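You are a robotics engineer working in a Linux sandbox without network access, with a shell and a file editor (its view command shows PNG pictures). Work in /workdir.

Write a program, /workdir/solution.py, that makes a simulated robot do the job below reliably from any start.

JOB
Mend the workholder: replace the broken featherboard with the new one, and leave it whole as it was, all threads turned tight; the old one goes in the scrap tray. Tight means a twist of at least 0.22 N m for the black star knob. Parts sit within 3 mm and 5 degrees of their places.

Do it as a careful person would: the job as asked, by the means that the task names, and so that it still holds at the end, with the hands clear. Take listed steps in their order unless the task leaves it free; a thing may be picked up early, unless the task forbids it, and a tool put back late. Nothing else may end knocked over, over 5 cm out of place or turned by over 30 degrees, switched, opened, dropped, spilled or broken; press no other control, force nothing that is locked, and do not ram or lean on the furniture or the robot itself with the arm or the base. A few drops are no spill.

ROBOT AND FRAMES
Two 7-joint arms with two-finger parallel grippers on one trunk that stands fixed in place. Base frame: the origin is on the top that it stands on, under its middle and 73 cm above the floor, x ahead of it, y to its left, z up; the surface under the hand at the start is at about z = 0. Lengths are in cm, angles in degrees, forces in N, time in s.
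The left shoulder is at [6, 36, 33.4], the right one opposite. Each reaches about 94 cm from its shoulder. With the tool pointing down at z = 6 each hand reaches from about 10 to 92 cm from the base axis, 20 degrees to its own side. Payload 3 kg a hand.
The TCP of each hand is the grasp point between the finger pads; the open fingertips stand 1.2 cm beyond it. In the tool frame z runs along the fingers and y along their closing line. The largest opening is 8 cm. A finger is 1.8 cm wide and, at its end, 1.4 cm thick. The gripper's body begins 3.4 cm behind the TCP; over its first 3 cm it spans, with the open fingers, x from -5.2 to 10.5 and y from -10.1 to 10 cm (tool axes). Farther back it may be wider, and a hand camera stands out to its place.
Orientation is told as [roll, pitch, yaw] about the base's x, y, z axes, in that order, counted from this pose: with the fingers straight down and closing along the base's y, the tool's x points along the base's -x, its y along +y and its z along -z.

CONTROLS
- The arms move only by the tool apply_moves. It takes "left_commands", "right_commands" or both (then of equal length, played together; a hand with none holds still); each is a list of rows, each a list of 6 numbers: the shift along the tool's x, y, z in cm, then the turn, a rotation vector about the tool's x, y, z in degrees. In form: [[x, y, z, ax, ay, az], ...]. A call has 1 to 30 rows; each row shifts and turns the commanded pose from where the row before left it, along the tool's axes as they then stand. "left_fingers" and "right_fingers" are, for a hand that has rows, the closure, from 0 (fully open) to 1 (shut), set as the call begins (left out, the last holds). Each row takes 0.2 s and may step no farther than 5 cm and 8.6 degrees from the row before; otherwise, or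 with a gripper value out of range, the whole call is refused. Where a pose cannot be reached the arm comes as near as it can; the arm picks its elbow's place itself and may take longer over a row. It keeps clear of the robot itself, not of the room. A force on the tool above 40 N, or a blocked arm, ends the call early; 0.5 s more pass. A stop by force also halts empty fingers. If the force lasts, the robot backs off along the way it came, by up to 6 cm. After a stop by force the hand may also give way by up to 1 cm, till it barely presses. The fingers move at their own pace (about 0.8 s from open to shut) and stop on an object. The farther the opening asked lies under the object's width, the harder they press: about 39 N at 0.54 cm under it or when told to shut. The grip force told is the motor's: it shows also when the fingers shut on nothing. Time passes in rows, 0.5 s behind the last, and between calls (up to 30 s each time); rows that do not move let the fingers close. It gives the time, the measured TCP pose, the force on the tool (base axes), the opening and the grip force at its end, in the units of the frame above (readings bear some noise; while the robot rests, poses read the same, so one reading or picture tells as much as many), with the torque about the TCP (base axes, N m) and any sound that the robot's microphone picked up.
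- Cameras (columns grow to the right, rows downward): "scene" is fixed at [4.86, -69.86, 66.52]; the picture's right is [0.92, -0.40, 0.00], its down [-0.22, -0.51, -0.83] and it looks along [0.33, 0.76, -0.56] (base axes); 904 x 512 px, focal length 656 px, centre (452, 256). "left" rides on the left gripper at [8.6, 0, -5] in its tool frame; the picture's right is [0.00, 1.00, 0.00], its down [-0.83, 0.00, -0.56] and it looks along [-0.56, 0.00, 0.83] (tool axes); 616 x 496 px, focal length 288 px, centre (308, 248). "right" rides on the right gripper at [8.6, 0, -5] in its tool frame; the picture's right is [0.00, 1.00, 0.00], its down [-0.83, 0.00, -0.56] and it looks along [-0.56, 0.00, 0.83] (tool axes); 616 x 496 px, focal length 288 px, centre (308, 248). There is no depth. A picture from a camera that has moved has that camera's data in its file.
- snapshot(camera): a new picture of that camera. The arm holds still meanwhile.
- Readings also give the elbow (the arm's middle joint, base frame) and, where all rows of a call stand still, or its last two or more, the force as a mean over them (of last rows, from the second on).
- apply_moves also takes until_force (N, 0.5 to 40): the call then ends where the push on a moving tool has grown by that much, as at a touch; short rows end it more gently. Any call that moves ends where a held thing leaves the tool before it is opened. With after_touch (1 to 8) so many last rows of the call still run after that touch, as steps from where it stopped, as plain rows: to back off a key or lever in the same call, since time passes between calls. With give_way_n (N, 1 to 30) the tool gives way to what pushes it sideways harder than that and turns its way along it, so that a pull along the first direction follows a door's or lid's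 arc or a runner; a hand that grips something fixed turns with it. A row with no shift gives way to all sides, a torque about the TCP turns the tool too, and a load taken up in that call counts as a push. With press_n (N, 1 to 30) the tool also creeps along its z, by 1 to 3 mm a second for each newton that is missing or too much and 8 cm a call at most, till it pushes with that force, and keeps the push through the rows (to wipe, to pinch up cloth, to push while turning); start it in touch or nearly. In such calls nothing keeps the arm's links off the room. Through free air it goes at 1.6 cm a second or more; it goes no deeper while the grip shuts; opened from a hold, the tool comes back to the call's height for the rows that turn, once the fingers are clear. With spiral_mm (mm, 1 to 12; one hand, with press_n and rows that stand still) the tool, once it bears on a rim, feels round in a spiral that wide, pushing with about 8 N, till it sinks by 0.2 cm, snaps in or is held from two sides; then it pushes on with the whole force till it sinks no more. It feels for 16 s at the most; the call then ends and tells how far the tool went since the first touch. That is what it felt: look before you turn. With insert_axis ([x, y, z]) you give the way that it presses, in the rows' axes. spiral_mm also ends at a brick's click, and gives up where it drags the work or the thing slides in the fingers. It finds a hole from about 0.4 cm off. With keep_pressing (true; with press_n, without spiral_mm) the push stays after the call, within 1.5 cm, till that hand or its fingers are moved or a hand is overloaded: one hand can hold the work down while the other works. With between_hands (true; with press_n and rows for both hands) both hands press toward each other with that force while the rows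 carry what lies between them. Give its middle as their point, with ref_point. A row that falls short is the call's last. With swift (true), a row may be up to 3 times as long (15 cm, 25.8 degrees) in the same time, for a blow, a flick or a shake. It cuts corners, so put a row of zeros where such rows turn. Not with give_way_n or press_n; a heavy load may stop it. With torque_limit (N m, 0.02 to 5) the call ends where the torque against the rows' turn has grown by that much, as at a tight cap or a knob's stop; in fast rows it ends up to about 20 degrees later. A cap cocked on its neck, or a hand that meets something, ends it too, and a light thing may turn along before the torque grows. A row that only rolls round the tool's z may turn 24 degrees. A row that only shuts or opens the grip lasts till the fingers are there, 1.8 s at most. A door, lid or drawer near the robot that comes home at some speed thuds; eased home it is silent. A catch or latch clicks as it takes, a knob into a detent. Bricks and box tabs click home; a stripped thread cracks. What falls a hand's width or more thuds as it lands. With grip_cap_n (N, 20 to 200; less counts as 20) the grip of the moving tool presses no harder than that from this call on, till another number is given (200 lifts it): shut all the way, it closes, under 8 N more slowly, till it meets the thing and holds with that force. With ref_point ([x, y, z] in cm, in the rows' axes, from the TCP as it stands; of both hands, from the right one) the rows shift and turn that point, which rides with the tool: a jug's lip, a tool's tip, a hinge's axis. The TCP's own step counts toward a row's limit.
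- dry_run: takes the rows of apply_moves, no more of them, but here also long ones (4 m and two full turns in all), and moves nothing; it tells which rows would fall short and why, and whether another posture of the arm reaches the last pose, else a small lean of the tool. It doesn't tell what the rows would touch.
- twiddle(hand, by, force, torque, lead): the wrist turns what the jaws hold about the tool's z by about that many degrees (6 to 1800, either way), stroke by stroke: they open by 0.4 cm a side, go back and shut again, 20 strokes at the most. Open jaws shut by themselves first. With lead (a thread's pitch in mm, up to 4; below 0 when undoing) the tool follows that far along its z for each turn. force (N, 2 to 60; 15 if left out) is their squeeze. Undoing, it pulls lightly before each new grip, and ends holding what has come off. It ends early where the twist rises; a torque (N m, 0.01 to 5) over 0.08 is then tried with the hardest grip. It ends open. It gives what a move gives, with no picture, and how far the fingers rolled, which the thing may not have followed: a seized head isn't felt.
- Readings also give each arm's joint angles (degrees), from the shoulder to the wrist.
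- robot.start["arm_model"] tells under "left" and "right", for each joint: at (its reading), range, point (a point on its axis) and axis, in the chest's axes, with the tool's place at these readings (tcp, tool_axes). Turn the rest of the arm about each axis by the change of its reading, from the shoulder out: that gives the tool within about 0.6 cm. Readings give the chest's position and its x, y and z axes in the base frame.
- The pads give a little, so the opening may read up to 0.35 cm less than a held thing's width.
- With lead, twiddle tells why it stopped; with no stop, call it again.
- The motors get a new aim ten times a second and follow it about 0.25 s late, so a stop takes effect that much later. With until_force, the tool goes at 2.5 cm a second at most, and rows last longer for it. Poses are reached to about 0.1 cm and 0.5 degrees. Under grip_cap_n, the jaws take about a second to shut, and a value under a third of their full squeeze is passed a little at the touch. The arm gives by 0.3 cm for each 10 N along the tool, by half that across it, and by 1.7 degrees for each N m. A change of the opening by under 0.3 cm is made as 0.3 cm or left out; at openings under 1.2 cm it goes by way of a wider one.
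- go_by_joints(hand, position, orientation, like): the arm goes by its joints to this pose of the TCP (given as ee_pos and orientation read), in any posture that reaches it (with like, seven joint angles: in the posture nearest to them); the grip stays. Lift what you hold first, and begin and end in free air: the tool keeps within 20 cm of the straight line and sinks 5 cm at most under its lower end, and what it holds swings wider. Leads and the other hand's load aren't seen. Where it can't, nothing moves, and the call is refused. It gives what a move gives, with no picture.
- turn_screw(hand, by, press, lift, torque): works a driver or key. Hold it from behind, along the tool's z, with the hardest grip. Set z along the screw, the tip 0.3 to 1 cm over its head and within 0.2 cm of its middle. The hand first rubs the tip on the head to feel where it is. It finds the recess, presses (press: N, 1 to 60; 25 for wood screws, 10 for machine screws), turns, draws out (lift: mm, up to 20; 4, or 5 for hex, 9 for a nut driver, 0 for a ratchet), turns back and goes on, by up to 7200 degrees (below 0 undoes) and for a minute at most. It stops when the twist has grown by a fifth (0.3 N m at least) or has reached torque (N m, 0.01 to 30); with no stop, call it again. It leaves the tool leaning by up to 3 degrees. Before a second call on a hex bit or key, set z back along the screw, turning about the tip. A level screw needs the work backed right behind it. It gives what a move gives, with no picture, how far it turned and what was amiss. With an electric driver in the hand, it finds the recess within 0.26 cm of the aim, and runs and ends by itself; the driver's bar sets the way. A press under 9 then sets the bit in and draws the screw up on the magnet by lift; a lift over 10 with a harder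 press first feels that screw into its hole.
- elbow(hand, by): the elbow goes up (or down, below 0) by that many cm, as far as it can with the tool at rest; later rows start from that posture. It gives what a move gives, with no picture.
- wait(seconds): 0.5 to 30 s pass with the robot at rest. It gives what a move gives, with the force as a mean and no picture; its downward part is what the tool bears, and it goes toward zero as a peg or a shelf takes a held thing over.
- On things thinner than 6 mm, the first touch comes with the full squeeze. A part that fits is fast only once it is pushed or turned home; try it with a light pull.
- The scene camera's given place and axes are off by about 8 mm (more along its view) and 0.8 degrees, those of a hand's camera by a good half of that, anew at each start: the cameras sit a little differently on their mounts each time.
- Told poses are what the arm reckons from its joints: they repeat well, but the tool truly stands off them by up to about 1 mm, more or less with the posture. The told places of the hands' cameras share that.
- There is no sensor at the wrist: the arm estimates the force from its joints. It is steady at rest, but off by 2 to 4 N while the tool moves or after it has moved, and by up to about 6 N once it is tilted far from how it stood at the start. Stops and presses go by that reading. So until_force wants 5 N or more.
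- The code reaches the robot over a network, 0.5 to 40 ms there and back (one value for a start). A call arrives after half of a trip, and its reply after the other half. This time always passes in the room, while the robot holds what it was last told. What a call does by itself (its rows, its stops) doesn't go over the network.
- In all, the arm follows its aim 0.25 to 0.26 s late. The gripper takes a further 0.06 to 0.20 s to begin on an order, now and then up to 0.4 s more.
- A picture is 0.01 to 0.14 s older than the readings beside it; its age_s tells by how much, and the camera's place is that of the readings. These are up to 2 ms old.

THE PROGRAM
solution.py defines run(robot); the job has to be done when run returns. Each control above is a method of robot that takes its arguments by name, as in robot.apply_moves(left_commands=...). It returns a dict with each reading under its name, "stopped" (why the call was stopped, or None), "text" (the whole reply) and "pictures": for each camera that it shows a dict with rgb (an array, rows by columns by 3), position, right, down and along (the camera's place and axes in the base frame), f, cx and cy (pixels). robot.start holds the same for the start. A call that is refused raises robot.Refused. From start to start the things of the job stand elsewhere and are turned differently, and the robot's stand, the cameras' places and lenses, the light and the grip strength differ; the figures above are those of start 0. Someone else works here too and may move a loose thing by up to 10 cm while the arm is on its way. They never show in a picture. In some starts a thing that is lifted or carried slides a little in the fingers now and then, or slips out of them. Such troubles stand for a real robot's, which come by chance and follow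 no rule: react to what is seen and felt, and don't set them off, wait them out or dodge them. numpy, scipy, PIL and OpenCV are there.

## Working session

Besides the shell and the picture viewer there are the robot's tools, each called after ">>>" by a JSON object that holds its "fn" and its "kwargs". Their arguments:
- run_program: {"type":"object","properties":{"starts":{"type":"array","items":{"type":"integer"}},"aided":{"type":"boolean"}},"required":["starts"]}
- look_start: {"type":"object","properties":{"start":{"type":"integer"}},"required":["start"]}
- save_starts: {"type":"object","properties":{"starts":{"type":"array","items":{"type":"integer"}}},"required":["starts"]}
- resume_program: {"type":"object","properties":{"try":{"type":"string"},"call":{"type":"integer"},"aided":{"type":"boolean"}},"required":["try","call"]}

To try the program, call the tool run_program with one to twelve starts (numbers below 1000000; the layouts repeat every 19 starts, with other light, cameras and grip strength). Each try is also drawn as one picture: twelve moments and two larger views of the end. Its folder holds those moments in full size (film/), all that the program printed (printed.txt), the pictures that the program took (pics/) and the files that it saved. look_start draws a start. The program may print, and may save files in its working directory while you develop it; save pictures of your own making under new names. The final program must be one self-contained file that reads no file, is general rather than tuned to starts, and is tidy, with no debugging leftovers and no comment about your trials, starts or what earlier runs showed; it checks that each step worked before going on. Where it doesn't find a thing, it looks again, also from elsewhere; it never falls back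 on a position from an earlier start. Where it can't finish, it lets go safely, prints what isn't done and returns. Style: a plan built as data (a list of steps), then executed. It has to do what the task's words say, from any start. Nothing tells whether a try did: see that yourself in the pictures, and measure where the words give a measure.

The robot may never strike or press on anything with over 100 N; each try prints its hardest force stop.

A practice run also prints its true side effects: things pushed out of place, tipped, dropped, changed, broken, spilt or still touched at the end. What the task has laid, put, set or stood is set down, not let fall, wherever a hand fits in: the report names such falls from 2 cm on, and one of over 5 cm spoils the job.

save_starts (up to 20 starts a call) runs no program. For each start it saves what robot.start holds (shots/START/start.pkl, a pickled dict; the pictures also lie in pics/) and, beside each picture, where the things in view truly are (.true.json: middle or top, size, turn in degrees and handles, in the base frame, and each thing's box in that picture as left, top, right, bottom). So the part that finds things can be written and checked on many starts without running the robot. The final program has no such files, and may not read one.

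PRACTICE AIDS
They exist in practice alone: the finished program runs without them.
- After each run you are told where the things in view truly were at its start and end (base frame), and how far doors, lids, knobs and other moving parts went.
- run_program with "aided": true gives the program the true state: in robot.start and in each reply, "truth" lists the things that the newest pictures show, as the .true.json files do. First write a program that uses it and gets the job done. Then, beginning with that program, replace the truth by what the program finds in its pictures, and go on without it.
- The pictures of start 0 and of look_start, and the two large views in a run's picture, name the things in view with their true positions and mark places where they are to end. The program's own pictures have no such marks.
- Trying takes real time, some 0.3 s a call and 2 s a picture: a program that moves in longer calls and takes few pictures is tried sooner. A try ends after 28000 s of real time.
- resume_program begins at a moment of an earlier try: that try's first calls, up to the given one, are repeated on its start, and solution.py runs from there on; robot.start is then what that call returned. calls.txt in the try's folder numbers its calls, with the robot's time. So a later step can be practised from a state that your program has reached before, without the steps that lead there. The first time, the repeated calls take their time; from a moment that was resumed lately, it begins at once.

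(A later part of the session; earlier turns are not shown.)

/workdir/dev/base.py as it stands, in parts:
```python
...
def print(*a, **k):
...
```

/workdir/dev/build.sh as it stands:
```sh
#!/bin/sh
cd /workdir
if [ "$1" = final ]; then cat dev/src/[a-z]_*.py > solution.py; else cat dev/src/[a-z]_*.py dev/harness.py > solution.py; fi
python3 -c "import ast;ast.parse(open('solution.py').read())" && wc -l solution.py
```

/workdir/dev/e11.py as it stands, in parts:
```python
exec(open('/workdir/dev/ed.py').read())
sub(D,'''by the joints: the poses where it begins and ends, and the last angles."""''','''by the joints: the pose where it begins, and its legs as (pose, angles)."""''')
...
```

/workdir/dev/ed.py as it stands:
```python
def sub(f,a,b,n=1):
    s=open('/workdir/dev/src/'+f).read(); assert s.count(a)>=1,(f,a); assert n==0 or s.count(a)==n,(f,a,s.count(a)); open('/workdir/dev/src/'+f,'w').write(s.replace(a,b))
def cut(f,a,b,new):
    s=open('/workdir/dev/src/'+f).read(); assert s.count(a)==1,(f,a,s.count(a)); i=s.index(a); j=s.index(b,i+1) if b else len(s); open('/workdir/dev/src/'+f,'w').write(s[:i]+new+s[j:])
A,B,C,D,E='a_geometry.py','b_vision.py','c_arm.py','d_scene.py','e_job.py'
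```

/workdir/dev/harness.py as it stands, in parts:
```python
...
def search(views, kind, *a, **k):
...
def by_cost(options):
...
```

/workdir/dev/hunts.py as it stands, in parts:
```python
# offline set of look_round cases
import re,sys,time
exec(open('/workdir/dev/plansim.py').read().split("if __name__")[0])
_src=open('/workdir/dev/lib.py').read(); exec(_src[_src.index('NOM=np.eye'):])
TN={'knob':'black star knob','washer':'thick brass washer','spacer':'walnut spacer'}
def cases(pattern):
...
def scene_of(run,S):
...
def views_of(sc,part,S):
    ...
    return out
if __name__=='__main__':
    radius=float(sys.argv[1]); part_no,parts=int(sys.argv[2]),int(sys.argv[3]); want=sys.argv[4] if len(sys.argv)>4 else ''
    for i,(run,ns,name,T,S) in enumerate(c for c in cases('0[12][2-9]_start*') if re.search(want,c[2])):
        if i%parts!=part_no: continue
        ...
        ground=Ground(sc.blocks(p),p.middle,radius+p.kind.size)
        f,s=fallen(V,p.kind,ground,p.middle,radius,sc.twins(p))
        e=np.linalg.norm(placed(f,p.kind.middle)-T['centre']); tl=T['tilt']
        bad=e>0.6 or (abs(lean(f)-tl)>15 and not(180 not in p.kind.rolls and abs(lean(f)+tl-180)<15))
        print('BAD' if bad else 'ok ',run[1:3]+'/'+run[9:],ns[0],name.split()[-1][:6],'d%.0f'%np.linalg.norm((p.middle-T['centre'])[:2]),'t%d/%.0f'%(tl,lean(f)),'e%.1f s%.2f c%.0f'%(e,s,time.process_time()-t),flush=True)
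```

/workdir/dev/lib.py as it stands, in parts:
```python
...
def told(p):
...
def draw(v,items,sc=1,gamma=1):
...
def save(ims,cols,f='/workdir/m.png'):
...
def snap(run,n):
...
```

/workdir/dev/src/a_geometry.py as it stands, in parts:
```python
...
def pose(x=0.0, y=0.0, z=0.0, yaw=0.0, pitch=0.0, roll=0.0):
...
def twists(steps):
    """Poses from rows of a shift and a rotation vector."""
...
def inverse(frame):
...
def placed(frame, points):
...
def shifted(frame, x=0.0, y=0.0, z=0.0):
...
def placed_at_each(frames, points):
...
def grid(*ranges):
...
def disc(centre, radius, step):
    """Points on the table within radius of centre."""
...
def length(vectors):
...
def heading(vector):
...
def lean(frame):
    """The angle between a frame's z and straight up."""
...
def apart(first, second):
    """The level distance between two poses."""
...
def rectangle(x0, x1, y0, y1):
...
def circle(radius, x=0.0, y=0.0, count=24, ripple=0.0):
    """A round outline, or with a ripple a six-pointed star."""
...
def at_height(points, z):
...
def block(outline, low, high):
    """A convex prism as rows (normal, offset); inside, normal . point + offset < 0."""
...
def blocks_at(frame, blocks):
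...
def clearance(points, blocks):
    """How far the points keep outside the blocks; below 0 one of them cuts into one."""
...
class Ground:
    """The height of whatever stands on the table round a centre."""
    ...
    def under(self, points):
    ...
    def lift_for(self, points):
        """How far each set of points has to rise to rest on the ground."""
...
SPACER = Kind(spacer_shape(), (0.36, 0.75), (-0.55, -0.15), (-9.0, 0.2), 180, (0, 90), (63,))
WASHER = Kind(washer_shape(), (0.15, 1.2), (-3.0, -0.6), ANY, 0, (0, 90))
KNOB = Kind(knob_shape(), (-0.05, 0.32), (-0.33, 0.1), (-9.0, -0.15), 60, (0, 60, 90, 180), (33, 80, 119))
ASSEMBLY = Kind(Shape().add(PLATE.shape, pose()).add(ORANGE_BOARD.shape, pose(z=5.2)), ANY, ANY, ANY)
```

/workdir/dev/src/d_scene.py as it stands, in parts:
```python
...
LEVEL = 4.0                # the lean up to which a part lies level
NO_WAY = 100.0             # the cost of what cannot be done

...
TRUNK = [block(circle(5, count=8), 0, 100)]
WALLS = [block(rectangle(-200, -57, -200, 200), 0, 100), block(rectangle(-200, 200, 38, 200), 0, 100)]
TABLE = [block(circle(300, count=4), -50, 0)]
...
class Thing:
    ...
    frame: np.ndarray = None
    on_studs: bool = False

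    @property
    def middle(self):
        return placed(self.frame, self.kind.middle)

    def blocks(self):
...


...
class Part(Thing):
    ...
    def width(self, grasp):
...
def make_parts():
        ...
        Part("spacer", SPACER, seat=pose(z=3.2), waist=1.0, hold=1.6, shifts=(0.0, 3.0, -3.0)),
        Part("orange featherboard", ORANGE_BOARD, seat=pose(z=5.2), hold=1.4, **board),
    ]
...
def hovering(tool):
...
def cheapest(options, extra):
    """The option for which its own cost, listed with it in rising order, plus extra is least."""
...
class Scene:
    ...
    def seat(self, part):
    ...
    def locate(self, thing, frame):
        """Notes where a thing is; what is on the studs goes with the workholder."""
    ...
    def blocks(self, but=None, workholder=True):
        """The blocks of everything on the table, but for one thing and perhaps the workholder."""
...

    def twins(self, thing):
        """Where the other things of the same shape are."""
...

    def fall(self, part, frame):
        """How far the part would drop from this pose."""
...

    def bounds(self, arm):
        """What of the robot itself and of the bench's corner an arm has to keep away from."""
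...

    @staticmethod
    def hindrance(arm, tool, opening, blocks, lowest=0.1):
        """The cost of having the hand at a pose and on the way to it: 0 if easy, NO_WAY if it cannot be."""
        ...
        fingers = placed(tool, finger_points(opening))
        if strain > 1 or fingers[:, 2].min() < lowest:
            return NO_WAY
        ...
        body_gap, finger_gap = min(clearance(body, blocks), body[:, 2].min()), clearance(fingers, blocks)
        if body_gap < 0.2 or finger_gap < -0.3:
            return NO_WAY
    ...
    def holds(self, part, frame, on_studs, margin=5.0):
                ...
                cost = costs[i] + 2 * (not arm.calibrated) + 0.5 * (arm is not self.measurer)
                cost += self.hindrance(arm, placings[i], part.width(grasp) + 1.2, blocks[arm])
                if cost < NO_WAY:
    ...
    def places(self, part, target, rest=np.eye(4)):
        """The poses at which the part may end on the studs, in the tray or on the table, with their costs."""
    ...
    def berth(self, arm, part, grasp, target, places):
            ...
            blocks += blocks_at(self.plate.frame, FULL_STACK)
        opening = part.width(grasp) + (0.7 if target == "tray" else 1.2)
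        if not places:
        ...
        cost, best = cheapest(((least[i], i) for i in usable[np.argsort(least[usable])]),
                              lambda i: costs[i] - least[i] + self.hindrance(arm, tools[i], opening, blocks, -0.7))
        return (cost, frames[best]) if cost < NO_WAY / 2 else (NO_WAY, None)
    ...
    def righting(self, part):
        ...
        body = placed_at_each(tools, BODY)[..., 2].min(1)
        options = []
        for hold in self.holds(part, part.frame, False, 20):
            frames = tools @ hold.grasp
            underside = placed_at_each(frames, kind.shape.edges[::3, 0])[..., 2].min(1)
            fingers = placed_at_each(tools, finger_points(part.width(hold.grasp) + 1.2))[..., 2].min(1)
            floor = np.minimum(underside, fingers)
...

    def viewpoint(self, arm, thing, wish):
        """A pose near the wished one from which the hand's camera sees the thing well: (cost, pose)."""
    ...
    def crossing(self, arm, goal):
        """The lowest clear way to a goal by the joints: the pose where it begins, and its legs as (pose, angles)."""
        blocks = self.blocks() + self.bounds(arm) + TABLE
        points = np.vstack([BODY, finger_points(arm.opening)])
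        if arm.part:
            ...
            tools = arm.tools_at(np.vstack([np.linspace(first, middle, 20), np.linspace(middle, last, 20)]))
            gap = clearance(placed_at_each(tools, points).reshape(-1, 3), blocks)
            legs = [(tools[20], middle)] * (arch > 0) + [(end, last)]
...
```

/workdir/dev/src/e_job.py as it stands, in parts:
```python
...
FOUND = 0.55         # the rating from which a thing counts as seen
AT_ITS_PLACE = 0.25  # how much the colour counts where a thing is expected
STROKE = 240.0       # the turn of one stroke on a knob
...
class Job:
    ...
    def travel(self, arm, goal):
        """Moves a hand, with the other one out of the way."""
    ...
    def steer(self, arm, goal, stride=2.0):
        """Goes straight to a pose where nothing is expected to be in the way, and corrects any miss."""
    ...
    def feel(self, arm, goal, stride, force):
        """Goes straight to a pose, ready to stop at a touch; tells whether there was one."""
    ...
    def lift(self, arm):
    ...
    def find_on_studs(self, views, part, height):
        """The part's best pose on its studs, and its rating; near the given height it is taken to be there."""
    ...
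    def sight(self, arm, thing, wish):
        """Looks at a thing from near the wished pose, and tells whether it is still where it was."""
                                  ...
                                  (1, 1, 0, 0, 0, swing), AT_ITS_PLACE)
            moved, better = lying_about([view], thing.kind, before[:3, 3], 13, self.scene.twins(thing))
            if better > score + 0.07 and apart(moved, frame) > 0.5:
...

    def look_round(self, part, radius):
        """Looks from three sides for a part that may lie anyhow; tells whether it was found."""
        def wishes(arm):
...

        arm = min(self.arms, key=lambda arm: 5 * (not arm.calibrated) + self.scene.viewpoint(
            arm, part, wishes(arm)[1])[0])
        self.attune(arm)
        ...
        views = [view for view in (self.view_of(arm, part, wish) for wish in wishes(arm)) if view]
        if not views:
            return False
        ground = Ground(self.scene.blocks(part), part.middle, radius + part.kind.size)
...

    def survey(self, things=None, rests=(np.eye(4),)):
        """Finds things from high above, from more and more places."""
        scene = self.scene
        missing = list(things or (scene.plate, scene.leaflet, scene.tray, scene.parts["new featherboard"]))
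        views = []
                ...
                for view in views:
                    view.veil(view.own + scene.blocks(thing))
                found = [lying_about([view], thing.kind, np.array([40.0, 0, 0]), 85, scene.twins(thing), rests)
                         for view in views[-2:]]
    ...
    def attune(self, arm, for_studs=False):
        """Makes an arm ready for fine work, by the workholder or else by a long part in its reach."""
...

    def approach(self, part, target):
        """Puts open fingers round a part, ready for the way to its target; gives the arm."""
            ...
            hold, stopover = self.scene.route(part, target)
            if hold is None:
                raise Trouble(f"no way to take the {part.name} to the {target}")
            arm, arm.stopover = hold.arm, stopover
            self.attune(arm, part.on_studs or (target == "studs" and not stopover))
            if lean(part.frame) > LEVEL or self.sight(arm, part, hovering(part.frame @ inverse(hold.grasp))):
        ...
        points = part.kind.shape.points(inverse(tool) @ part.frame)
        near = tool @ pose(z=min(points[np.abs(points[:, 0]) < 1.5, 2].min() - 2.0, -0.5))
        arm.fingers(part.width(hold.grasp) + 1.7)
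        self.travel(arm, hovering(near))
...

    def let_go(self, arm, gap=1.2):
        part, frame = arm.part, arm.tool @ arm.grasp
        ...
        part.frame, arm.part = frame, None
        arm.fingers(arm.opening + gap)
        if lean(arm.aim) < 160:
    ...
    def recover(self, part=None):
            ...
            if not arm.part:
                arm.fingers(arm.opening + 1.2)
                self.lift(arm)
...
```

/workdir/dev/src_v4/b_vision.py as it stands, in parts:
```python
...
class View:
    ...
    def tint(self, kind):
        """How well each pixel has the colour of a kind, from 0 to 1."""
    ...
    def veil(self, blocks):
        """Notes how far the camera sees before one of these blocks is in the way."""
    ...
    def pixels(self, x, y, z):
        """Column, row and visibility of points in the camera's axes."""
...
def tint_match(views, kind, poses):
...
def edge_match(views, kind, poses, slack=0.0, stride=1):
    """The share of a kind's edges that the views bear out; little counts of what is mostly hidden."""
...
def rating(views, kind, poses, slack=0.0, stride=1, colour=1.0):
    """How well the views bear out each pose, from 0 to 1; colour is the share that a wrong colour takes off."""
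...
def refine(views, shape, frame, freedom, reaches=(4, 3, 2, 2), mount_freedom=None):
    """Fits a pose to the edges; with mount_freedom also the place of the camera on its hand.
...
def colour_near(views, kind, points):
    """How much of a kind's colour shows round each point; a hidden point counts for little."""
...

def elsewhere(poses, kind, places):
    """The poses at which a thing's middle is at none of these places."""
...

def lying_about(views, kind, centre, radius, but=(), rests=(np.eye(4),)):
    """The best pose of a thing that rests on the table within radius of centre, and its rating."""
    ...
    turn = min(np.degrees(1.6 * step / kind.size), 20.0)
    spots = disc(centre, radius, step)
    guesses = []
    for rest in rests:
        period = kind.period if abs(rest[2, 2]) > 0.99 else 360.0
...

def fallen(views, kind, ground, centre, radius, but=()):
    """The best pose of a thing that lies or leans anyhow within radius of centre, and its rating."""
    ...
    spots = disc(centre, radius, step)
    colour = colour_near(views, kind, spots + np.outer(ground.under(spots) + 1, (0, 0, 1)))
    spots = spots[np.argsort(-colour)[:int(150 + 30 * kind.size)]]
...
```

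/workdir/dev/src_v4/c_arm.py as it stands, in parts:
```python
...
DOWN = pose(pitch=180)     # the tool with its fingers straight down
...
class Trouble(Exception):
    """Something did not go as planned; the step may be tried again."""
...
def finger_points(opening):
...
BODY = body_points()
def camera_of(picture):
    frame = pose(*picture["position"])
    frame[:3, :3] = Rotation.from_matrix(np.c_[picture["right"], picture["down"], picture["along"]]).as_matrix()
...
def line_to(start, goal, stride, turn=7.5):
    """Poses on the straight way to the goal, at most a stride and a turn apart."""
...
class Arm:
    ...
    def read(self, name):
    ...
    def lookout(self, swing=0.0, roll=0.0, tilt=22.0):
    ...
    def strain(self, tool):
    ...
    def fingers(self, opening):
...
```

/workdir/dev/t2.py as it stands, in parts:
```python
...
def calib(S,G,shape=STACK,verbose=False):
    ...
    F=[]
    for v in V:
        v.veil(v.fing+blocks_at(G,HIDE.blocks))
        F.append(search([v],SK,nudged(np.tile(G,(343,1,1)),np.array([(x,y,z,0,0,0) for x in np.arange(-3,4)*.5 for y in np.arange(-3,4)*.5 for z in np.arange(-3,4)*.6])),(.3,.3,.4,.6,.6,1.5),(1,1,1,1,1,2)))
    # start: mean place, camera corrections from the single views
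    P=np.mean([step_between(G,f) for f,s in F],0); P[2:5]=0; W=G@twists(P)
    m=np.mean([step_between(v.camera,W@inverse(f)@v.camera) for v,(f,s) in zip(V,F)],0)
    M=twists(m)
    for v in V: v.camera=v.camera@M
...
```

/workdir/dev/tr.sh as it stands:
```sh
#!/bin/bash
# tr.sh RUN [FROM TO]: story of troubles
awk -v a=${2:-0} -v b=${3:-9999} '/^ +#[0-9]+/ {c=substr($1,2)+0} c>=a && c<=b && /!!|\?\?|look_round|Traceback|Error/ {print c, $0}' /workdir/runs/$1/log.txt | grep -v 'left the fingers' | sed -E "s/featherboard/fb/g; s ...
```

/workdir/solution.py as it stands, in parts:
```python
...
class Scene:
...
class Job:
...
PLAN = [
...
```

```bash
cd /workdir; sed -i "s/cases('0\[12\]\[2-9\]_start\*')/cases(os.environ.get('RUNS','01[678]_start*'))/; s/^import re,sys,time/import re,sys,time,os/" dev/hunts.py
export OMP_NUM_THREADS=1 OPENBLAS_NUM_THREADS=1; (timeout 560 python3 dev/hunts.py 26 0 2 'knob|washer' > /tmp/a.txt 2>&1 &  timeout 560 python3 dev/hunts.py 26 1 2 'knob|washer' > /tmp/b.txt 2>&1; wait); cat /tmp/a.txt /tmp/b.txt | sort -k4,4 -k1,1 | paste - -
cat > dev/t17.py <<'EOF'
exec(open('/workdir/dev/hunts.py').read().split("if __name__=='__main__':\n    radius")[0])
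R={'on':[],'off':[],'orange':[]}
for d in sorted(glob.glob('/workdir/runs/01[268]_start*')):
    run=d.split('/')[-1]; n=len(glob.glob(d+'/s*.pkl'))
    for k in range(2,n,4):
        s=snap(run,k); p=s['pic']
        if s.get('held') or p['position'][2]>40: continue
        tones=np.log(cv2.GaussianBlur(p['rgb'].astype('f4'),(0,0),1.5)+4); C=inverse(told(p)@s['mount'])
        for o in s['read']['truth']:
            if o.get('tilt',9)>3: continue
            if o['name']=='thick brass washer':
                if any(q['name']=='black star knob' and np.linalg.norm(np.subtract(q['centre'],o['centre']))<3 for q in s['read']['truth']): continue
                P=at_height(circle(1,*o['centre'][:2],10),o['centre'][2]+.4); key='on' if o['centre'][2]>3 else 'off'
            elif o['name']=='orange featherboard': P=placed(pose(*o['centre'],o['yaw']),at_height(grid((-4,-3,4,5,6),(-1,1)),.7)); key='orange'
            else: continue
            q=placed(C,P); u=(q[:,:2]/q[:,2:]*p['f']+(p['cx'],p['cy'])).astype(int)
            if (u<3).any() or (u>(610,330)).any() or q[:,2].min()<1: continue
            c=np.median(tones[u[:,1],u[:,0]],0); R[key].append((c[0]-c[1],c[2]-c[1]))
for k,v in R.items(): print(k,len(v),np.round(np.percentile(v,(1,5,50,95,99),axis=0).T,2).tolist())
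EOF
python3 dev/t17.py
```

```text
BAD 18/0 16 knob d41 t90/101 e43.1 s0.50 c6	BAD 18/0 9 knob d11 t90/51 e1.4 s0.50 c5
BAD 18/14 56 knob d18 t58/0 e0.6 s0.38 c5	BAD 18/14 60 knob d73 t58/68 e76.4 s0.76 c5
ok  16/4 9 knob d0 t0/0 e0.1 s0.67 c8	ok  18/10 11 knob d2 t58/56 e0.1 s0.70 c5
ok  18/10 20 knob d1 t0/0 e0.2 s0.75 c5	ok  18/14 65 knob d0 t58/60 e0.2 s0.72 c5
ok  18/14 69 knob d1 t0/0 e0.1 s0.79 c7	ok  18/3 18 knob d2 t57/57 e0.1 s0.67 c5
ok  18/3 22 knob d1 t0/0 e0.2 s0.80 c6	ok  18/3 27 knob d8 t180/179 e0.1 s0.78 c6
ok  18/3 31 knob d2 t49/50 e0.1 s0.71 c5	ok  18/3 35 knob d0 t0/0 e0.2 s0.79 c5
ok  18/3 9 knob d10 t180/179 e0.1 s0.75 c5	BAD 16/12 43 washer d1 t0/54 e19.6 s0.82 c5
BAD 18/3 42 washer d0 t0/95 e26.2 s0.99 c4	BAD 18/5 13 washer d10 t40/124 e31.4 s0.79 c4
BAD 18/5 59 washer d18 t0/63 e25.7 s0.79 c4	BAD 18/5 62 washer d25 t0/82 e25.4 s0.72 c5
BAD 18/5 68 washer d24 t0/105 e25.9 s0.74 c5	ok  16/4 19 washer d0 t47/45 e0.1 s0.81 c5
ok  16/4 24 washer d1 t0/0 e0.1 s0.98 c5	ok  18/5 16 washer d1 t0/0 e0.1 s0.83 c4
ok  18/9 18 washer d0 t0/0 e0.2 s0.91 c4	
on 38 [[0.26, 0.32, 0.43, 0.55, 0.63], [-1.69, -1.65, -1.25, -0.95, -0.82]]
off 111 [[0.22, 0.27, 0.39, 0.46, 0.48], [-1.51, -1.44, -1.14, -0.92, -0.28]]
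orange 169 [[0.39, 0.66, 0.81, 0.92, 0.98], [-1.14, -0.98, -0.67, -0.36, -0.17]]
```

```bash
cd /workdir; python3 - <<'EOF'
exec(open('/workdir/dev/ed.py').read())
sub(A,'(0.15, 1.2), (-3.0, -0.6)','(0.15, 0.56), (-3.0, -0.75)')
s=open('/workdir/dev/hunts.py').read()
s=s.replace("        print('BAD'","""        if bad:
            ims=[]
            for v in V:
                im=draw(v,[(p.kind.shape,f)],2,.7); c,r,_=v.pixels(*placed(inverse(v.camera),placed(f,p.kind.middle)[None]).T); c,r=int(2*c[0]),int(2*r[0])
                ims.append(cv2.copyMakeBorder(im,80,80,80,80,0)[r:r+160,c:c+160])
            im=np.hstack(ims); cv2.putText(im,f'{run[1:]} {ns[0]}',(2,12),0,.45,(255,255,0)); cv2.imwrite(f'/tmp/bad_{i}.png',im[...,::-1])
        print('BAD'""")
open('/workdir/dev/hunts.py','w').write(s)
open('/workdir/dev/hh.sh','w').write('''#!/bin/bash
cd /workdir; rm -f /tmp/bad_*; export OMP_NUM_THREADS=1 OPENBLAS_NUM_THREADS=1
(timeout 560 python3 dev/hunts.py $1 0 2 "$2" > /tmp/a.txt 2>&1 &  timeout 560 python3 dev/hunts.py $1 1 2 "$2" > /tmp/b.txt 2>&1; wait)
cat /tmp/a.txt /tmp/b.txt | grep -v '^ok' | sort -k4,4 | head -20; echo ok: $(cat /tmp/a.txt /tmp/b.txt | grep '^ok' | sort -k4,4 -k8,8 | awk '{print substr($4,1,1) $6 $8}' | sed -E 's,/[0-9]+s,:,')
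python3 -c "
exec(open('/workdir/dev/lib.py').read())
F=sorted(glob.glob('/tmp/bad_*'))
if F: save([cv2.imread(f)[...,::-1] for f in F],2)"
''')
EOF
chmod +x dev/hh.sh; dev/hh.sh 26 'knob|washer'
```

```text
BAD 18/0 16 knob d41 t90/101 e43.1 s0.50 c7
BAD 18/0 9 knob d11 t90/51 e1.4 s0.50 c6
BAD 18/14 56 knob d18 t58/0 e0.6 s0.38 c8
BAD 18/14 60 knob d73 t58/68 e76.4 s0.76 c7
BAD 18/5 13 washer d10 t40/131 e2.5 s0.35 c3
ok: kt0:0.67 kt57:0.67 kt58:0.70 kt49:0.71 kt58:0.72 kt0:0.75 kt180:0.75 kt180:0.78 kt0:0.79 kt0:0.79 kt0:0.80 wt47:0.79 wt0:0.80 wt0:0.89 wt0:0.90 wt0:0.91 wt0:0.91 wt0:0.95 wt0:0.97 wt0:0.98
```

View /workdir/m.png

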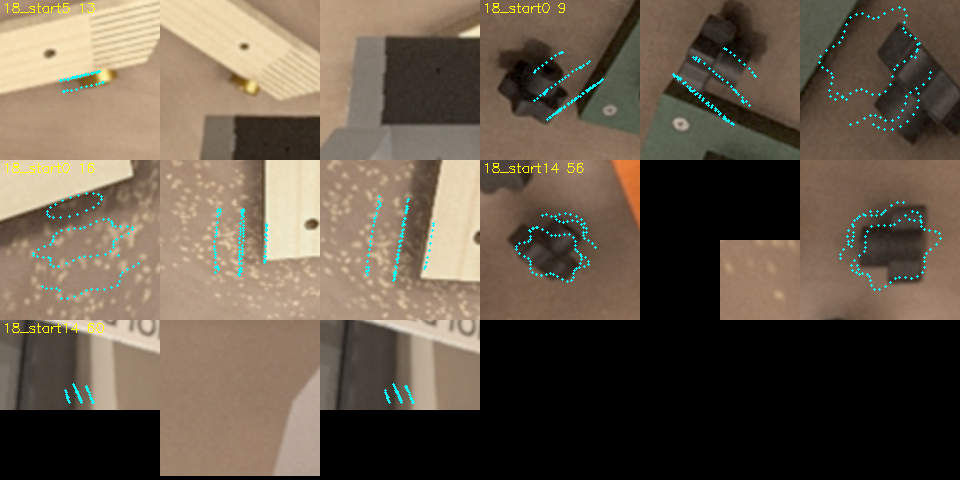

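```bash
cd /workdir; cat > dev/t18.py <<'EOF'
exec(open('/workdir/dev/hunts.py').read().split("if __name__=='__main__':\n    radius")[0])
ims=[]
for run,ns,name,T,S in cases('018_start*'):
    if (run,ns[0]) not in (('018_start0',9),('018_start14',56),('018_start3',18)): continue
    sc=scene_of(run,S); p=sc.parts[name]; V=views_of(sc,p,S); k=p.kind
    G=np.array([pose(*T['centre'],yaw)@pose(roll=T['tilt'])@pose(yaw=sp)@pose(*-k.middle) for yaw in range(0,360,10) for sp in range(0,60,10)])
    f,s=search(V,k,G,(.2,.2,.2,3,3,5),(1,1,1,8,8,8),colour=.99)
    print(run,s,lean(f),'edges',[round(float(edge_match([v],k,f[None])[0]),2) for v in V],'tint',[round(float(tint_match([v],k,f[None])[0]),2) for v in V])
    spots=disc(p.middle,26,.53); ground=Ground(sc.blocks(p),p.middle,29); col=colour_near(V,k,spots+np.outer(ground.under(spots)+1,(0,0,1)))
    rank=np.argsort(np.argsort(-col)); print(' rank',np.sort(rank[length(spots[:,:2]-T['centre'][:2])<.6]), col.max(), col[length(spots[:,:2]-T['centre'][:2])<.6])
    for v in V:
        c,r,_=v.pixels(*placed(inverse(v.camera),placed(f,k.middle)[None]).T); c,r=int(2*c[0]),int(2*r[0])
        ims.append(cv2.copyMakeBorder(draw(v,[(k.shape,f)],2,.7),80,80,80,80,0)[r:r+160,c:c+160])
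        ims.append(cv2.copyMakeBorder(cv2.resize(np.dstack([v.tint(k)*255]*3).astype('u1'),None,fx=2,fy=2),80,80,80,80,0)[r:r+160,c:c+160])
save(ims,6)
EOF
python3 dev/t18.py
```

```text
018_start0 0.743242029636282 89.2885901562077 edges [0.75, 0.62, 0.87] tint [1.0, 1.0, 1.0]
 rank [11 21 22 28 44] 2.971686005592346 [2.9 2.8 2.6 2.9 2.8]
018_start14 0.6520123839009289 59.68392736038829 edges [0.57, 0.33, 0.7] tint [0.8, 0.0, 0.99]
 rank [572 617 688 765] 2.9737845063209534 [2.  1.9 1.9 1.9]
018_start3 0.6716694908416041 56.62481303344633 edges [0.7, 0.54, 0.77] tint [1.0, 1.0, 1.0]
 rank [ 2 18 27 45] 3.0 [3. 3. 3. 3.]
```

View /workdir/m.png

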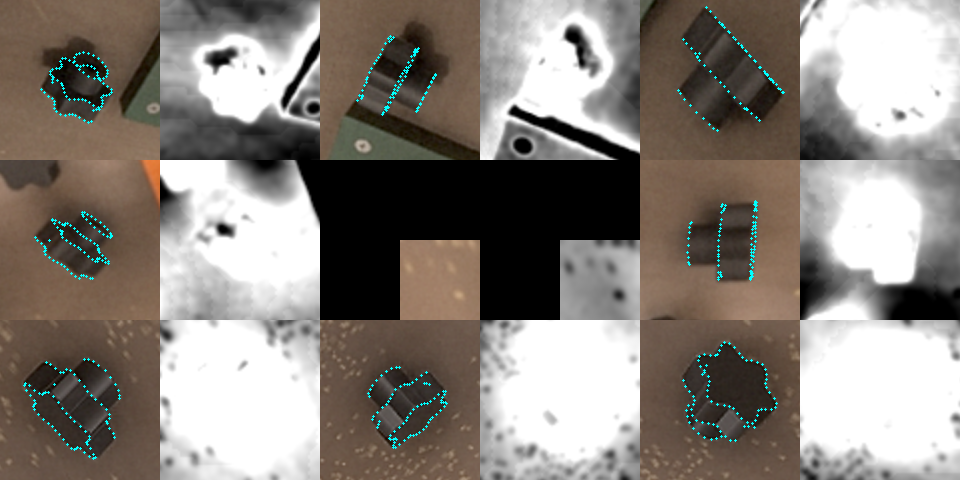

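```bash
cd /workdir; cat > dev/t19.py <<'EOF'
exec(open('/workdir/dev/hunts.py').read().split("if __name__=='__main__':\n    radius")[0])
R={}
def tones_of(rgb):
    tones=np.log(cv2.GaussianBlur(rgb.astype('f4'),(0,0),1.5)+4); light=tones.mean(2)
    small=cv2.resize(light*45,None,fx=.25,fy=.25,interpolation=cv2.INTER_AREA)
    around=cv2.resize(cv2.medianBlur(small.astype('u1'),41),light.shape[::-1])/45
    return np.dstack([tones[...,0]-tones[...,1],tones[...,2]-tones[...,1],light-around])
for d in sorted(glob.glob('/workdir/runs/01[268]_start*')):
    run=d.split('/')[-1]; n=len(glob.glob(d+'/s*.pkl'))
    for k in range(2,n,3):
        s=snap(run,k); p=s['pic']
        if s.get('held'): continue
        tn=tones_of(p['rgb']); C=inverse(told(p)@s['mount'])
        for o in s['read']['truth']:
            if o.get('tilt',9)>3 or o['name']!='black star knob': continue
            for key,P in (('knob'+('on' if o['centre'][2]>3 else 'off'),at_height(circle(1,*o['centre'][:2],10),o['centre'][2]+1.35)),('ring',at_height(circle(4.5,*o['centre'][:2],12),0))):
                if key=='ring' and o['centre'][2]>3: continue
                q=placed(C,P); u=(q[:,:2]/q[:,2:]*p['f']+(p['cx'],p['cy'])).astype(int)
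                if (u<3).any() or (u>(610,330)).any() or q[:,2].min()<1: continue
                R.setdefault(key,[]).append(np.median(tn[u[:,1],u[:,0]],0))
for k,v in R.items(): print(k,len(v),np.round(np.percentile(v,(1,5,25,50,75,95,99),axis=0).T,2).tolist())
EOF
python3 dev/t19.py
```

```text
knobon 262 [[0.1, 0.11, 0.15, 0.17, 0.19, 0.27, 0.3], [-0.32, -0.27, -0.18, -0.15, -0.12, -0.07, 0.02], [-1.24, -1.15, -0.77, -0.48, -0.39, -0.16, -0.03]]
knoboff 148 [[0.07, 0.1, 0.12, 0.15, 0.18, 0.21, 0.25], [-0.22, -0.19, -0.15, -0.13, -0.11, -0.06, 0.02], [-0.99, -0.83, -0.72, -0.59, -0.46, -0.18, -0.05]]
ring 138 [[0.21, 0.23, 0.25, 0.27, 0.31, 0.33, 0.34], [-0.34, -0.3, -0.28, -0.27, -0.25, -0.2, -0.14], [-0.09, -0.05, -0.02, 0.04, 0.09, 0.2, 0.22]]
```

```bash
cd /workdir; python3 - <<'EOF'
exec(open('/workdir/dev/ed.py').read())
sub(A,'(-0.05, 0.32), (-0.33, 0.1), (-9.0, -0.15)','(-0.05, 0.23), (-0.21, 0.1), (-9.0, -0.35)')
cut(B,'def fallen(',None,'''def leaning_poses(kind, ground, spots, turn, spins):
    """Poses in which a thing rests on the ground with its middle over one of the spots."""
    points = kind.shape.edges[::len(kind.shape.edges) // 45, 0]
    leanings = grid((0, 7, -7, 15, -15, 25, -25), (0, 14, -14, 30, -30))
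    poses = []
    for roll, spin in itertools.product(kind.rolls, spins):
        leaning = np.array([pose(pitch=pitch, roll=roll + aside) for pitch, aside in leanings])
        for yaw in np.arange(0, 360, turn):
            frames = pose(yaw=yaw) @ leaning @ pose(yaw=spin) @ pose(*-kind.middle)
            heights = ground.lift_for(placed_at_each(frames, points) + spots[:, None, None])
            spot, way = np.nonzero(heights < heights.min(1, keepdims=True) + 0.05 + 0.03 * kind.size)
            frames = frames[way]
            frames[:, :3, 3] += np.c_[spots[spot, :2], heights[spot, way]]
            poses.append(frames)
    return np.concatenate(poses)


def fallen(views, kind, ground, centre, radius, but=()):
    """The best pose of a thing that lies or leans anyhow within radius of centre, and its rating."""
    step = 0.4 + kind.size / 16
    turn = min(np.degrees(2 * step / kind.size), 15.0)
    spread = (0.6 * step, 0.6 * step, 0.2, 0.25 * turn, 0.25 * turn, 0.6 * turn)
    spots = elsewhere(twists(np.c_[disc(centre, radius, step), np.zeros((len(disc(centre, radius, step)), 3))]), kind, but)[:, :3, 3]
    colour = colour_near(views, kind, spots + np.outer(ground.under(spots) + 1, (0, 0, 1)))
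    spots = spots[np.argsort(-colour)[:int(150 + 30 * kind.size)]]
    finds = []
    for spins in ((0,), (0, 20, 40) if kind is KNOB else (0,)):
        guesses = elsewhere(leaning_poses(kind, ground, spots, turn, spins), kind, but)
        finds.append(search(views, kind, guesses, spread, (1, 1, 1, 8, 8, 8), reaches=(6, 4, 3, 2, 2)))
        spots = disc(placed(finds[0][0], kind.middle), 3.5 * step, step)
    frame, score = max(finds, key=lambda find: find[1])
    level = pose(*frame[:2, 3], 0, heading(frame[:, 0]))
    level = shifted(level, z=ground.lift_for(placed(level, kind.shape.edges[:, 0] * (0.8, 0.8, 1))))
    level = refine(views, kind.shape, level, (1, 1, 0, 0, 0, 5))[0]
    as_good = rating(views, kind, level[None])[0]
    return (level, float(as_good)) if as_good > score - 0.07 else (frame, score)
''')
cut(B,'def elsewhere(','def lying_about(','''def away_from(points, places):
    """Which of the points lie at none of these places."""
    return (length(points[:, None, :2] - np.reshape(places, (-1, 3))[:, :2]) > 2.2).all(1)


def elsewhere(poses, kind, places):
    """The poses at which a thing's middle is at none of these places."""
    return poses[away_from(placed_at_each(poses, kind.middle[None])[:, 0], places)]


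''')
cut(B,'    spots = elsewhere(twists','    colour = colour_near(views, kind, spots + np.outer','''    spots = disc(centre, radius, step)
    spots = spots[away_from(spots, but)]
''')
EOF
dev/hh.sh 26 'knob|washer'; dev/hh.sh 26 'feather|spacer'
```

```text
BAD 18/0 16 knob d41 t90/52 e43.0 s0.53 c9
BAD 18/0 9 knob d11 t90/60 e0.5 s0.44 c8
BAD 18/14 60 knob d73 t58/67 e81.9 s0.80 c8
BAD 18/14 65 knob d0 t58/140 e26.8 s0.80 c6
BAD 18/5 13 washer d10 t40/131 e2.6 s0.40 c4
ok: kt58:0.51 kt0:0.56 kt57:0.67 kt58:0.70 kt49:0.71 kt0:0.75 kt180:0.75 kt0:0.78 kt180:0.78 kt0:0.79 kt0:0.80 wt47:0.79 wt0:0.82 wt0:0.89 wt0:0.89 wt0:0.89 wt0:0.91 wt0:0.95 wt0:0.97 wt0:0.98
Still running in the background as job /tmp/bash_jobs.1000/77e5aee651de (pid 6509).
```

```bash
cd /workdir; tail -n +7 /tmp/bash_jobs.1000/77e5aee651de/stdout; RUNS='018_start[01]*' dev/hh.sh 26 'knob'
```

```text
BAD 16/1 33 feathe d0 t180/0 e0.2 s0.81 c20
BAD 16/1 36 feathe d14 t180/56 e3.8 s0.68 c20
BAD 16/1 44 feathe d54 t180/76 e49.1 s0.47 c21
BAD 17/5 14 feathe d11 t15/69 e25.5 s0.55 c20
BAD 17/8 14 feathe d7 t34/73 e57.5 s0.52 c21
BAD 18/9 31 feathe d1 t0/117 e19.6 s0.45 c14
BAD 18/9 39 feathe d0 t0/124 e17.5 s0.43 c14
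BAD 16/12 18 spacer d0 t0/0 e0.7 s0.75 c6
ok: ft180:0.77 ft167:0.82 ft180:0.83 ft0:0.89 ft0:0.90 ft180:0.92 ft0:0.92 ft0:0.93 ft180:0.94 ft180:0.94 ft0:0.94 ft161:0.94 ft0:0.94 ft0:0.95 ft180:0.95 ft0:0.96 ft0:0.96 ft0:0.96 ft180:0.96 ft0:0.96 ft180:0.97 ft180:0.97 ft180:0.98 st0:0.79 st0:0.87 st0:0.89 st0:0.90 st0:0.90 st180:0.90 st0:0.92 st0:0.94 st180:0.94 st180:0.94
BAD 18/0 16 knob d41 t90/52 e43.0 s0.53 c10
BAD 18/0 9 knob d11 t90/60 e0.5 s0.44 c9
BAD 18/14 60 knob d73 t58/67 e81.9 s0.80 c8
BAD 18/14 65 knob d0 t58/140 e26.8 s0.80 c5
ok: kt58:0.51 kt58:0.70 kt0:0.75 kt0:0.78
```

View /workdir/m.png

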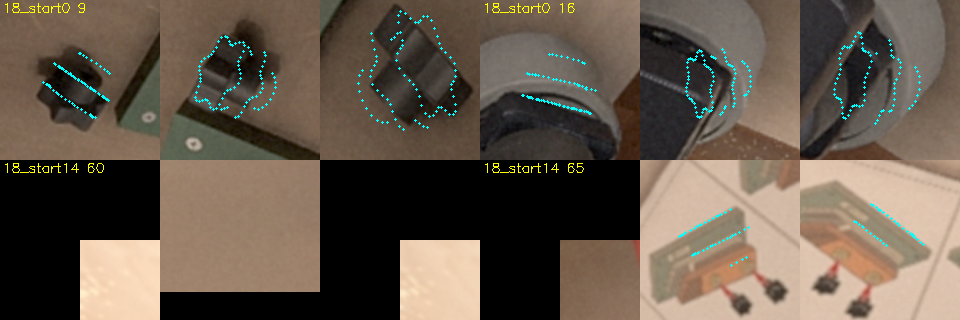

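```bash
cd /workdir; cat > dev/e12.py <<'EOF'
exec(open('/workdir/dev/ed.py').read())
# --- vision
sub(B,'''            spot, way = np.nonzero(heights < heights.min(1, keepdims=True) + 0.05 + 0.03 * kind.size)
''','''            lowest = heights < heights.min(1, keepdims=True) + 0.05 + 0.03 * kind.size
            spot, way = np.nonzero(lowest | ~leanings.any(1))
''')
cut(B,'    level = pose(*frame[:2, 3], 0, heading(frame[:, 0]))',None,'''    options = [(frame, score - 0.07, score)]
    for roll in {0, 180} & set(kind.rolls):
        level = pose(*placed(frame, kind.middle), heading(frame[:, 0]), roll=roll) @ pose(*-kind.middle)
        level = shifted(level, z=ground.lift_for(placed(level, kind.shape.edges[:, 0] * (0.8, 0.8, 1))))
        level = refine(views, kind.shape, level, (1, 1, 0, 0, 0, 5))[0]
        options.append((level, *rating(views, kind, level[None]).repeat(2)))
    frame, _, score = max(options, key=lambda option: option[1])
    return frame, float(score)
''')
# --- scene
sub(D,'''    on_studs: bool = False

''','''    on_studs: bool = False
    ghosts: tuple = ()        # places where it has just been looked for in vain

''')
cut(D,'    def twins(self','    def fall(self','''    def ruled_out(self, thing):
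        """Where a thing is not: at its ghosts, or where the others of the same shape are."""
        return [*thing.ghosts, *(other.middle for other in self.parts.values() if other is not thing
                                 and other.kind.size == thing.kind.size and other.frame is not None)]

    def ground_for(self, part, reach):
        """What a part can have come to lie on, with the places where it cannot be raised out of sight."""
        barred = self.bounds(None)
        if self.leaflet.frame is not None:
            barred += blocks_at(self.leaflet.frame, [block(rectangle(-20, 20, -8.5, 8.5), 0, 100)])
        return Ground(self.blocks(part) + barred, part.middle, reach + part.kind.size)

''')
sub(E,'scene.twins(','scene.ruled_out(',0)
sub(D,'def hindrance(arm, tool, opening, blocks, lowest=0.1):','def hindrance(arm, tool, opening, blocks, give=0.0):')
sub(D,'fingers[:, 2].min() < lowest:','fingers[:, 2].min() < 0.1 - 2 * give:')
sub(D,'finger_gap < -0.3:','finger_gap < 0.1 - give:')
sub(D,'opening, blocks, -0.7))','opening, blocks, 0.4))')
sub(D,'part.width(grasp) + 1.2, blocks[arm])','part.width(grasp) + PLAY, blocks[arm])')
sub(D,'(0.7 if target == "tray" else 1.2)','(TRAY_PLAY if target == "tray" else PLAY)')
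sub(D,'part.width(hold.grasp) + 1.2)','part.width(hold.grasp) + PLAY)')
sub(D,'''NO_WAY = 100.0 ''','''PLAY = 1.3                 # how much wider than a part the open fingers stand
TRAY_PLAY = 0.7            # and how much between the walls of the tray
NO_WAY = 100.0 ''')
sub(E,'part.width(hold.grasp) + 1.7)','part.width(hold.grasp) + PLAY)')
sub(E,'def let_go(self, arm, gap=1.2):','def let_go(self, arm, play=PLAY):')
sub(E,'arm.fingers(arm.opening + gap)','arm.fingers(arm.opening + play)')
sub(E,'0.7 if target == "tray" else 1.2)','TRAY_PLAY if target == "tray" else PLAY)')
sub(E,'arm.fingers(arm.opening + 1.2)','arm.fingers(arm.opening + PLAY)')
sub(E,'''points[np.abs(points[:, 0]) < 1.5, 2].min() - 2.0, -0.5))''','''points[np.abs(points[:, 0]) < 1.5, 2].min() - 2, (5 - tool[2, 3]) / tool[2, 2], -0.5))''')
sub(E,'''        near = tool @ pose(z=min(points[np.abs(points[:, 0]) < 1.5, 2].min() - 2, (5''','''        top = points[np.abs(points[:, 0]) < 1.5, 2].min()
        near = tool @ pose(z=min(top - 2, (5''')
sub(D,'    def viewpoint(self','''    def haul(self, part):
        """How to slide a hemmed-in part to where it can be taken: the arm, its pose on the part, and the shift."""
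        middle, ground = part.middle, self.ground_for(part, 12)
        points = middle + (part.kind.shape.points(part.frame) - middle) * (0.85, 0.85, 1)
        top = Ground(part.blocks(), middle, 1).under(middle)
        blocks = {arm: self.blocks(part) + self.bounds(arm) for arm in self.arms}
        options = []
        for way, distance in grid(range(0, 360, 30), (1, 2, 4, 7, 10)):
            shift = distance * pose(yaw=way)[:3, 0]
            if ground.lift_for(points + np.linspace(0, shift, 12)[1:, None]).max() > 0.4:
                continue
            hands = [(arm, pose(*middle[:2], top + 1.2, yaw) @ DOWN) for arm in self.arms for yaw in range(0, 360, 30)]
            costs = [sum(self.hindrance(arm, shifted(tool, *share * shift), 0, blocks[arm]) for share in (0, 1))
                     + 2 * (not arm.calibrated) for arm, tool in hands]
            options.append((0.25 * distance + min(costs), (*hands[int(np.argmin(costs))], shift)))

        def taking(option):
            holds = self.holds(part, shifted(part.frame, *option[2]), False, 0)
            return holds[0].cost if holds else NO_WAY

        return cheapest(by_cost(options), taking)[1]

    def viewpoint(self''')
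cut(D,'        blocks = self.blocks() + self.bounds(arm) + TABLE\n','        options = []\n        for arch','''        groups = (self.blocks() + self.walls() + TABLE, self.robot(arm))
        points = np.vstack([BODY, finger_points(arm.opening)])
        if arm.part:
            points = np.vstack([points, arm.part.kind.shape.points(arm.grasp)])

        def gaps(tools):
            return np.array([clearance(placed_at_each(tools, points).reshape(-1, 3), blocks) for blocks in groups])

        wanted = np.minimum(gaps(np.array([arm.aim, goal])) - 0.3, (2, 0))
''')
cut(D,'            gap = clearance(placed_at_each(tools, points)',None,'''            if arch and arm.strain(tools[20]) > 0.5:
                continue
            shortfall = np.maximum(wanted - gaps(tools), 0) @ (4, 0.5)
            legs = [(tools[20], middle)] * (arch > 0) + [(end, last)]
            options.append((shortfall + 0.01 * height + 0.05 * arch, (start, legs)))
            if shortfall == 0:
                break
        return by_cost(options)[0][1]
''')
cut(D,'    def bounds(self','    @staticmethod\n    def hindrance','''    def walls(self):
        return [] if self.plate.frame is None else blocks_at(self.plate.frame, WALLS)

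    def robot(self, arm):
        """What of the robot itself an arm has to keep away from."""
        blocks = list(TRUNK)
        for other in self.arms:
            blocks.append(block(circle(10.3, *other.shoulder[:2], 12), 0, 45))
            if arm and other is not arm:
                blocks.append(block(circle(12.5, *other.shoulder[:2], 12), 22, 70))
                blocks.append(block(circle(14, *other.lookout()[:2, 3], 8), 52, 100))
        return blocks

    def bounds(self, arm):
        return self.walls() + self.robot(arm)

''')
# --- job
sub(E,'''AT_ITS_PLACE =''','''SURE = 0.75          # and from which no second look is needed
AT_ITS_PLACE =''')
sub(E,'''    def look_round(self, part, radius):
        """Looks from three sides for a part that may lie anyhow; tells whether it was found."""''','''    def look_round(self, part, *radii):
        """Looks from three sides for a part that may lie anyhow; notes its likeliest pose and gives the rating."""''')
cut(E,'        if not views:\n            return False','    def survey(self','''        frame, score = part.frame, 0.0
        for radius in radii:
            if views and score < SURE:
                find = fallen(views, part.kind, scene.ground_for(part, radius), part.middle, radius,
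                              scene.ruled_out(part))
                frame, score = max((frame, score), find, key=lambda find: find[1])
        if views and apart(part.frame, scene.plate.frame) < 25:
            threaded, as_good = self.find_on_studs(views, part, part.seat[2, 3])
            if as_good > max(score - 0.08, FOUND):
                frame, score, part.on_studs = threaded, as_good, True
        if score > FOUND - 0.15:
            scene.locate(part, frame)
        return score

    def hunt(self, thing):
        """Looks for a thing that is not at its place: round about first, then all over the table."""
        last, thing.ghosts = thing.frame, ()
        if not isinstance(thing, Part):
            return self.survey([thing])
        if self.look_round(thing, 11, 26) > SURE and apart(thing.frame, last) < 9:
            return
        try:
            while self.look_round(thing, 5) < FOUND:
                thing.ghosts += (thing.middle,)
                if len(thing.ghosts) > 3:
                    raise Trouble(f"the {thing.name} is not found")
                self.survey([thing], thing.kind.rests)
            last = thing.frame
        finally:
            thing.frame, thing.ghosts = last, ()

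''')
sub(E,'''        arm = min(self.arms, key=lambda arm: 5 * (not arm.calibrated) + self.scene.viewpoint(
            arm, part, wishes(arm)[1])[0])''','''        scene = self.scene
        arm = min(self.arms, key=lambda arm: 5 * (not arm.calibrated) + scene.viewpoint(arm, part, wishes(arm)[1])[0])''')
sub(E,'''                    view.veil(view.own + scene.blocks(thing))
                found''','''                    view.veil(view.own + scene.blocks(thing) + (scene.bounds(None) if things else []))
                found''')
sub(E,'''            if hold is None:
                raise Trouble(f"no way to take the {part.name} to the {target}")
''','''            if hold is None:
                self.drag_clear(part)
                continue
''')
sub(E,'''    def approach(self''','''    def drag_clear(self, part):
        """Slides a part that the fingers cannot get round into the open, under their tips."""
        haul = None if part.on_studs else self.scene.haul(part)
        if haul is None:
            raise Trouble(f"there is no way to take the {part.name}")
        arm, tool, shift = haul
        self.attune(arm)
        arm.fingers(0)
        self.travel(arm, hovering(tool))
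        self.steer(arm, shifted(tool, z=2.5), 1.5)
        if self.feel(arm, shifted(tool, z=-1), 0.3, 6):
            arm.press(10, line_to(arm.aim, shifted(arm.aim, *shift), 0.3))
            part.frame = shifted(part.frame, *shift)
        self.lift(arm)
        self.hunt(part)

    def approach(self''')
EOF
python3 dev/e12.py; sed -i 's/f,s=fallen(V,p.kind,ground,p.middle,radius,sc.twins(p))/f,s=fallen(V,p.kind,sc.ground_for(p,11),p.middle,11,sc.ruled_out(p))\n        if s<SURE: f,s=max((f,s),fallen(V,p.kind,sc.ground_for(p,26),p.middle,26,sc.ruled_out(p)),key=lambda x:x[1])/; /ground=Ground/d' dev/hunts.py; dev/hh.sh 26 'knob|washer'
```

```text
BAD 18/0 16 knob d41 t90/53 e44.8 s0.31 c18
BAD 18/14 60 knob d73 t58/0 e118.6 s0.00 c12
BAD 18/5 13 washer d10 t40/128 e0.7 s0.49 c8
ok: kt58:0.42 kt58:0.50 kt0:0.56 kt57:0.67 kt58:0.70 kt49:0.71 kt180:0.73 kt90:0.74 kt0:0.75 kt0:0.77 kt180:0.77 kt0:0.79 kt0:0.80 wt47:0.80 wt0:0.81 wt0:0.90 wt0:0.90 wt0:0.91 wt0:0.91 wt0:0.95 wt0:0.98 wt0:0.98
```

```bash
cd /workdir; cat > dev/inj_drag.py <<'EOF'

def _hem(self, part):
    arm = self.take(part, "table")
    hind = Scene.hindrance
    Scene.hindrance = staticmethod(lambda arm, tool, opening, blocks, give=0.0: hind(arm, tool, 0, blocks, 5))
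    places = [(0.0, self.scene.plate.frame @ pose(3.5, -10.6, yaw=y) @ pose(-3.4)) for y in (0, 180)]
    self.set_down(arm, "table", places)
    Scene.hindrance = staticmethod(hind)
    tool = pose(*part.middle[:2], 2.6, heading(self.scene.plate.frame[:, 0]) + 90) @ DOWN
    tool = min((turned(tool, tool[:3, 3], y) for y in (0, 180)), key=arm.strain)
    haul, self.scene.haul = self.scene.haul, lambda p: (arm, tool, self.scene.plate.frame[:3, 1] * 2.0)
    self.drag_clear(part)
    self.scene.haul = haul
Job.hem = _hem
Job.carry2 = lambda self, part: self.set_down(self.take(part, "table"), "table", self.scene.places(part, "table"))
_trace(Scene, "haul", lambda s, a, r: r and (r[0].side, _fr(r[1]), _r(r[2])))
PLAN[2:] = [("hem", "new featherboard"), ("carry2", "new featherboard"), ("withdraw",)]
EOF
dev/build.sh; cat dev/inj_drag.py >> solution.py
```

```text
2022 solution.py
```

>>> {"fn": "run_program", "kwargs": {"starts": [6,8], "aided": true}}

```text
start 6: the program ran to its end; ended at 664 s after 174 calls; force stops 3, the hardest at 45 N; side effects: none; picture: runs/019_start6/film.png
truly, at the start (base frame, cm): new featherboard middle [38.8, -21.7, 0.7], turned -75.0 degrees; walnut spacer middle [40.5, 10.5, 4.2], turned -90.0 degrees; orange featherboard middle [40.5, 7.1, 5.9], turned -90.0 degrees; thick brass washer middle [40.5, 14.5, 7.0], turned -90.0 degrees; thick brass washer middle [40.5, 6.5, 7.0], turned -90.0 degrees; black star knob middle [40.5, 14.5, 8.7], turned -90.0 degrees; black star knob middle [40.5, 6.5, 8.7], turned -90.0 degrees; broken featherboard middle [40.5, 7.1, 2.5], turned -90.0 degrees; feather scrap top [53.1, 32.4, 0.4], turned -95.0 degrees; featherboard leaflet middle [63.6, 1.5, 13.3], turned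 -94.0 degrees; scrap tray middle [53.1, 32.4, 1.5], turned -95.0 degrees
truly, at the end (base frame, cm): new featherboard middle [42.8, -34.3, 0.7], turned -179.0 degrees; orange featherboard middle [40.5, 7.1, 5.9], turned -90.0 degrees; thick brass washer middle [40.5, 14.5, 7.0], turned -90.0 degrees; thick brass washer middle [40.5, 6.5, 7.0], turned -90.0 degrees; black star knob middle [40.5, 14.5, 8.7], turned -85.0 degrees; black star knob middle [40.5, 6.5, 8.7], turned -90.0 degrees; broken featherboard middle [40.5, 7.1, 2.5], turned -90.0 degrees; feather scrap top [53.1, 32.4, 0.4], turned -95.0 degrees
Stopped: the new featherboard cannot go to the table as it is held. Not done: hem new featherboard; carry2 new featherboard; withdraw

start 8: the program ran to its end; ended at 726 s after 194 calls; force stops 1, the hardest at 41 N; side effects: none; picture: runs/019_start8/film.png
truly, at the start (base frame, cm): new featherboard middle [34.2, -27.4, 0.7], turned 164.0 degrees; walnut spacer middle [40.5, -4.5, 4.2], turned -90.0 degrees; orange featherboard middle [40.5, -7.9, 5.9], turned -90.0 degrees; thick brass washer middle [40.5, -0.5, 7.0], turned -90.0 degrees; thick brass washer middle [40.5, -8.5, 7.0], turned -90.0 degrees; black star knob middle [40.5, -0.5, 8.7], turned -90.0 degrees; black star knob middle [40.5, -8.5, 8.7], turned -90.0 degrees; broken featherboard middle [40.5, -7.9, 2.5], turned -90.0 degrees; feather scrap top [26.7, 17.8, 0.4], turned -87.0 degrees; featherboard leaflet middle [60.6, -8.4, 13.3], turned -77.0 degrees
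truly, at the end (base frame, cm): new featherboard middle [49.4, 0.8, 2.8], turned -77.0 degrees; walnut spacer middle [40.5, -4.5, 4.2], turned -90.0 degrees; orange featherboard middle [40.5, -7.9, 5.9], turned -90.0 degrees; thick brass washer middle [40.5, -0.5, 7.0], turned -90.0 degrees; thick brass washer middle [40.5, -8.5, 7.0], turned -90.0 degrees; black star knob middle [40.5, -0.5, 8.7], turned -90.0 degrees; black star knob middle [40.5, -8.5, 8.7], turned -90.0 degrees; broken featherboard middle [40.5, -7.9, 2.5], turned -90.0 degrees; feather scrap top [26.7, 17.8, 0.4], turned -87.0 degrees
Stopped: the new featherboard does not come off the studs. Not done: hem new featherboard; carry2 new featherboard; withdraw
```

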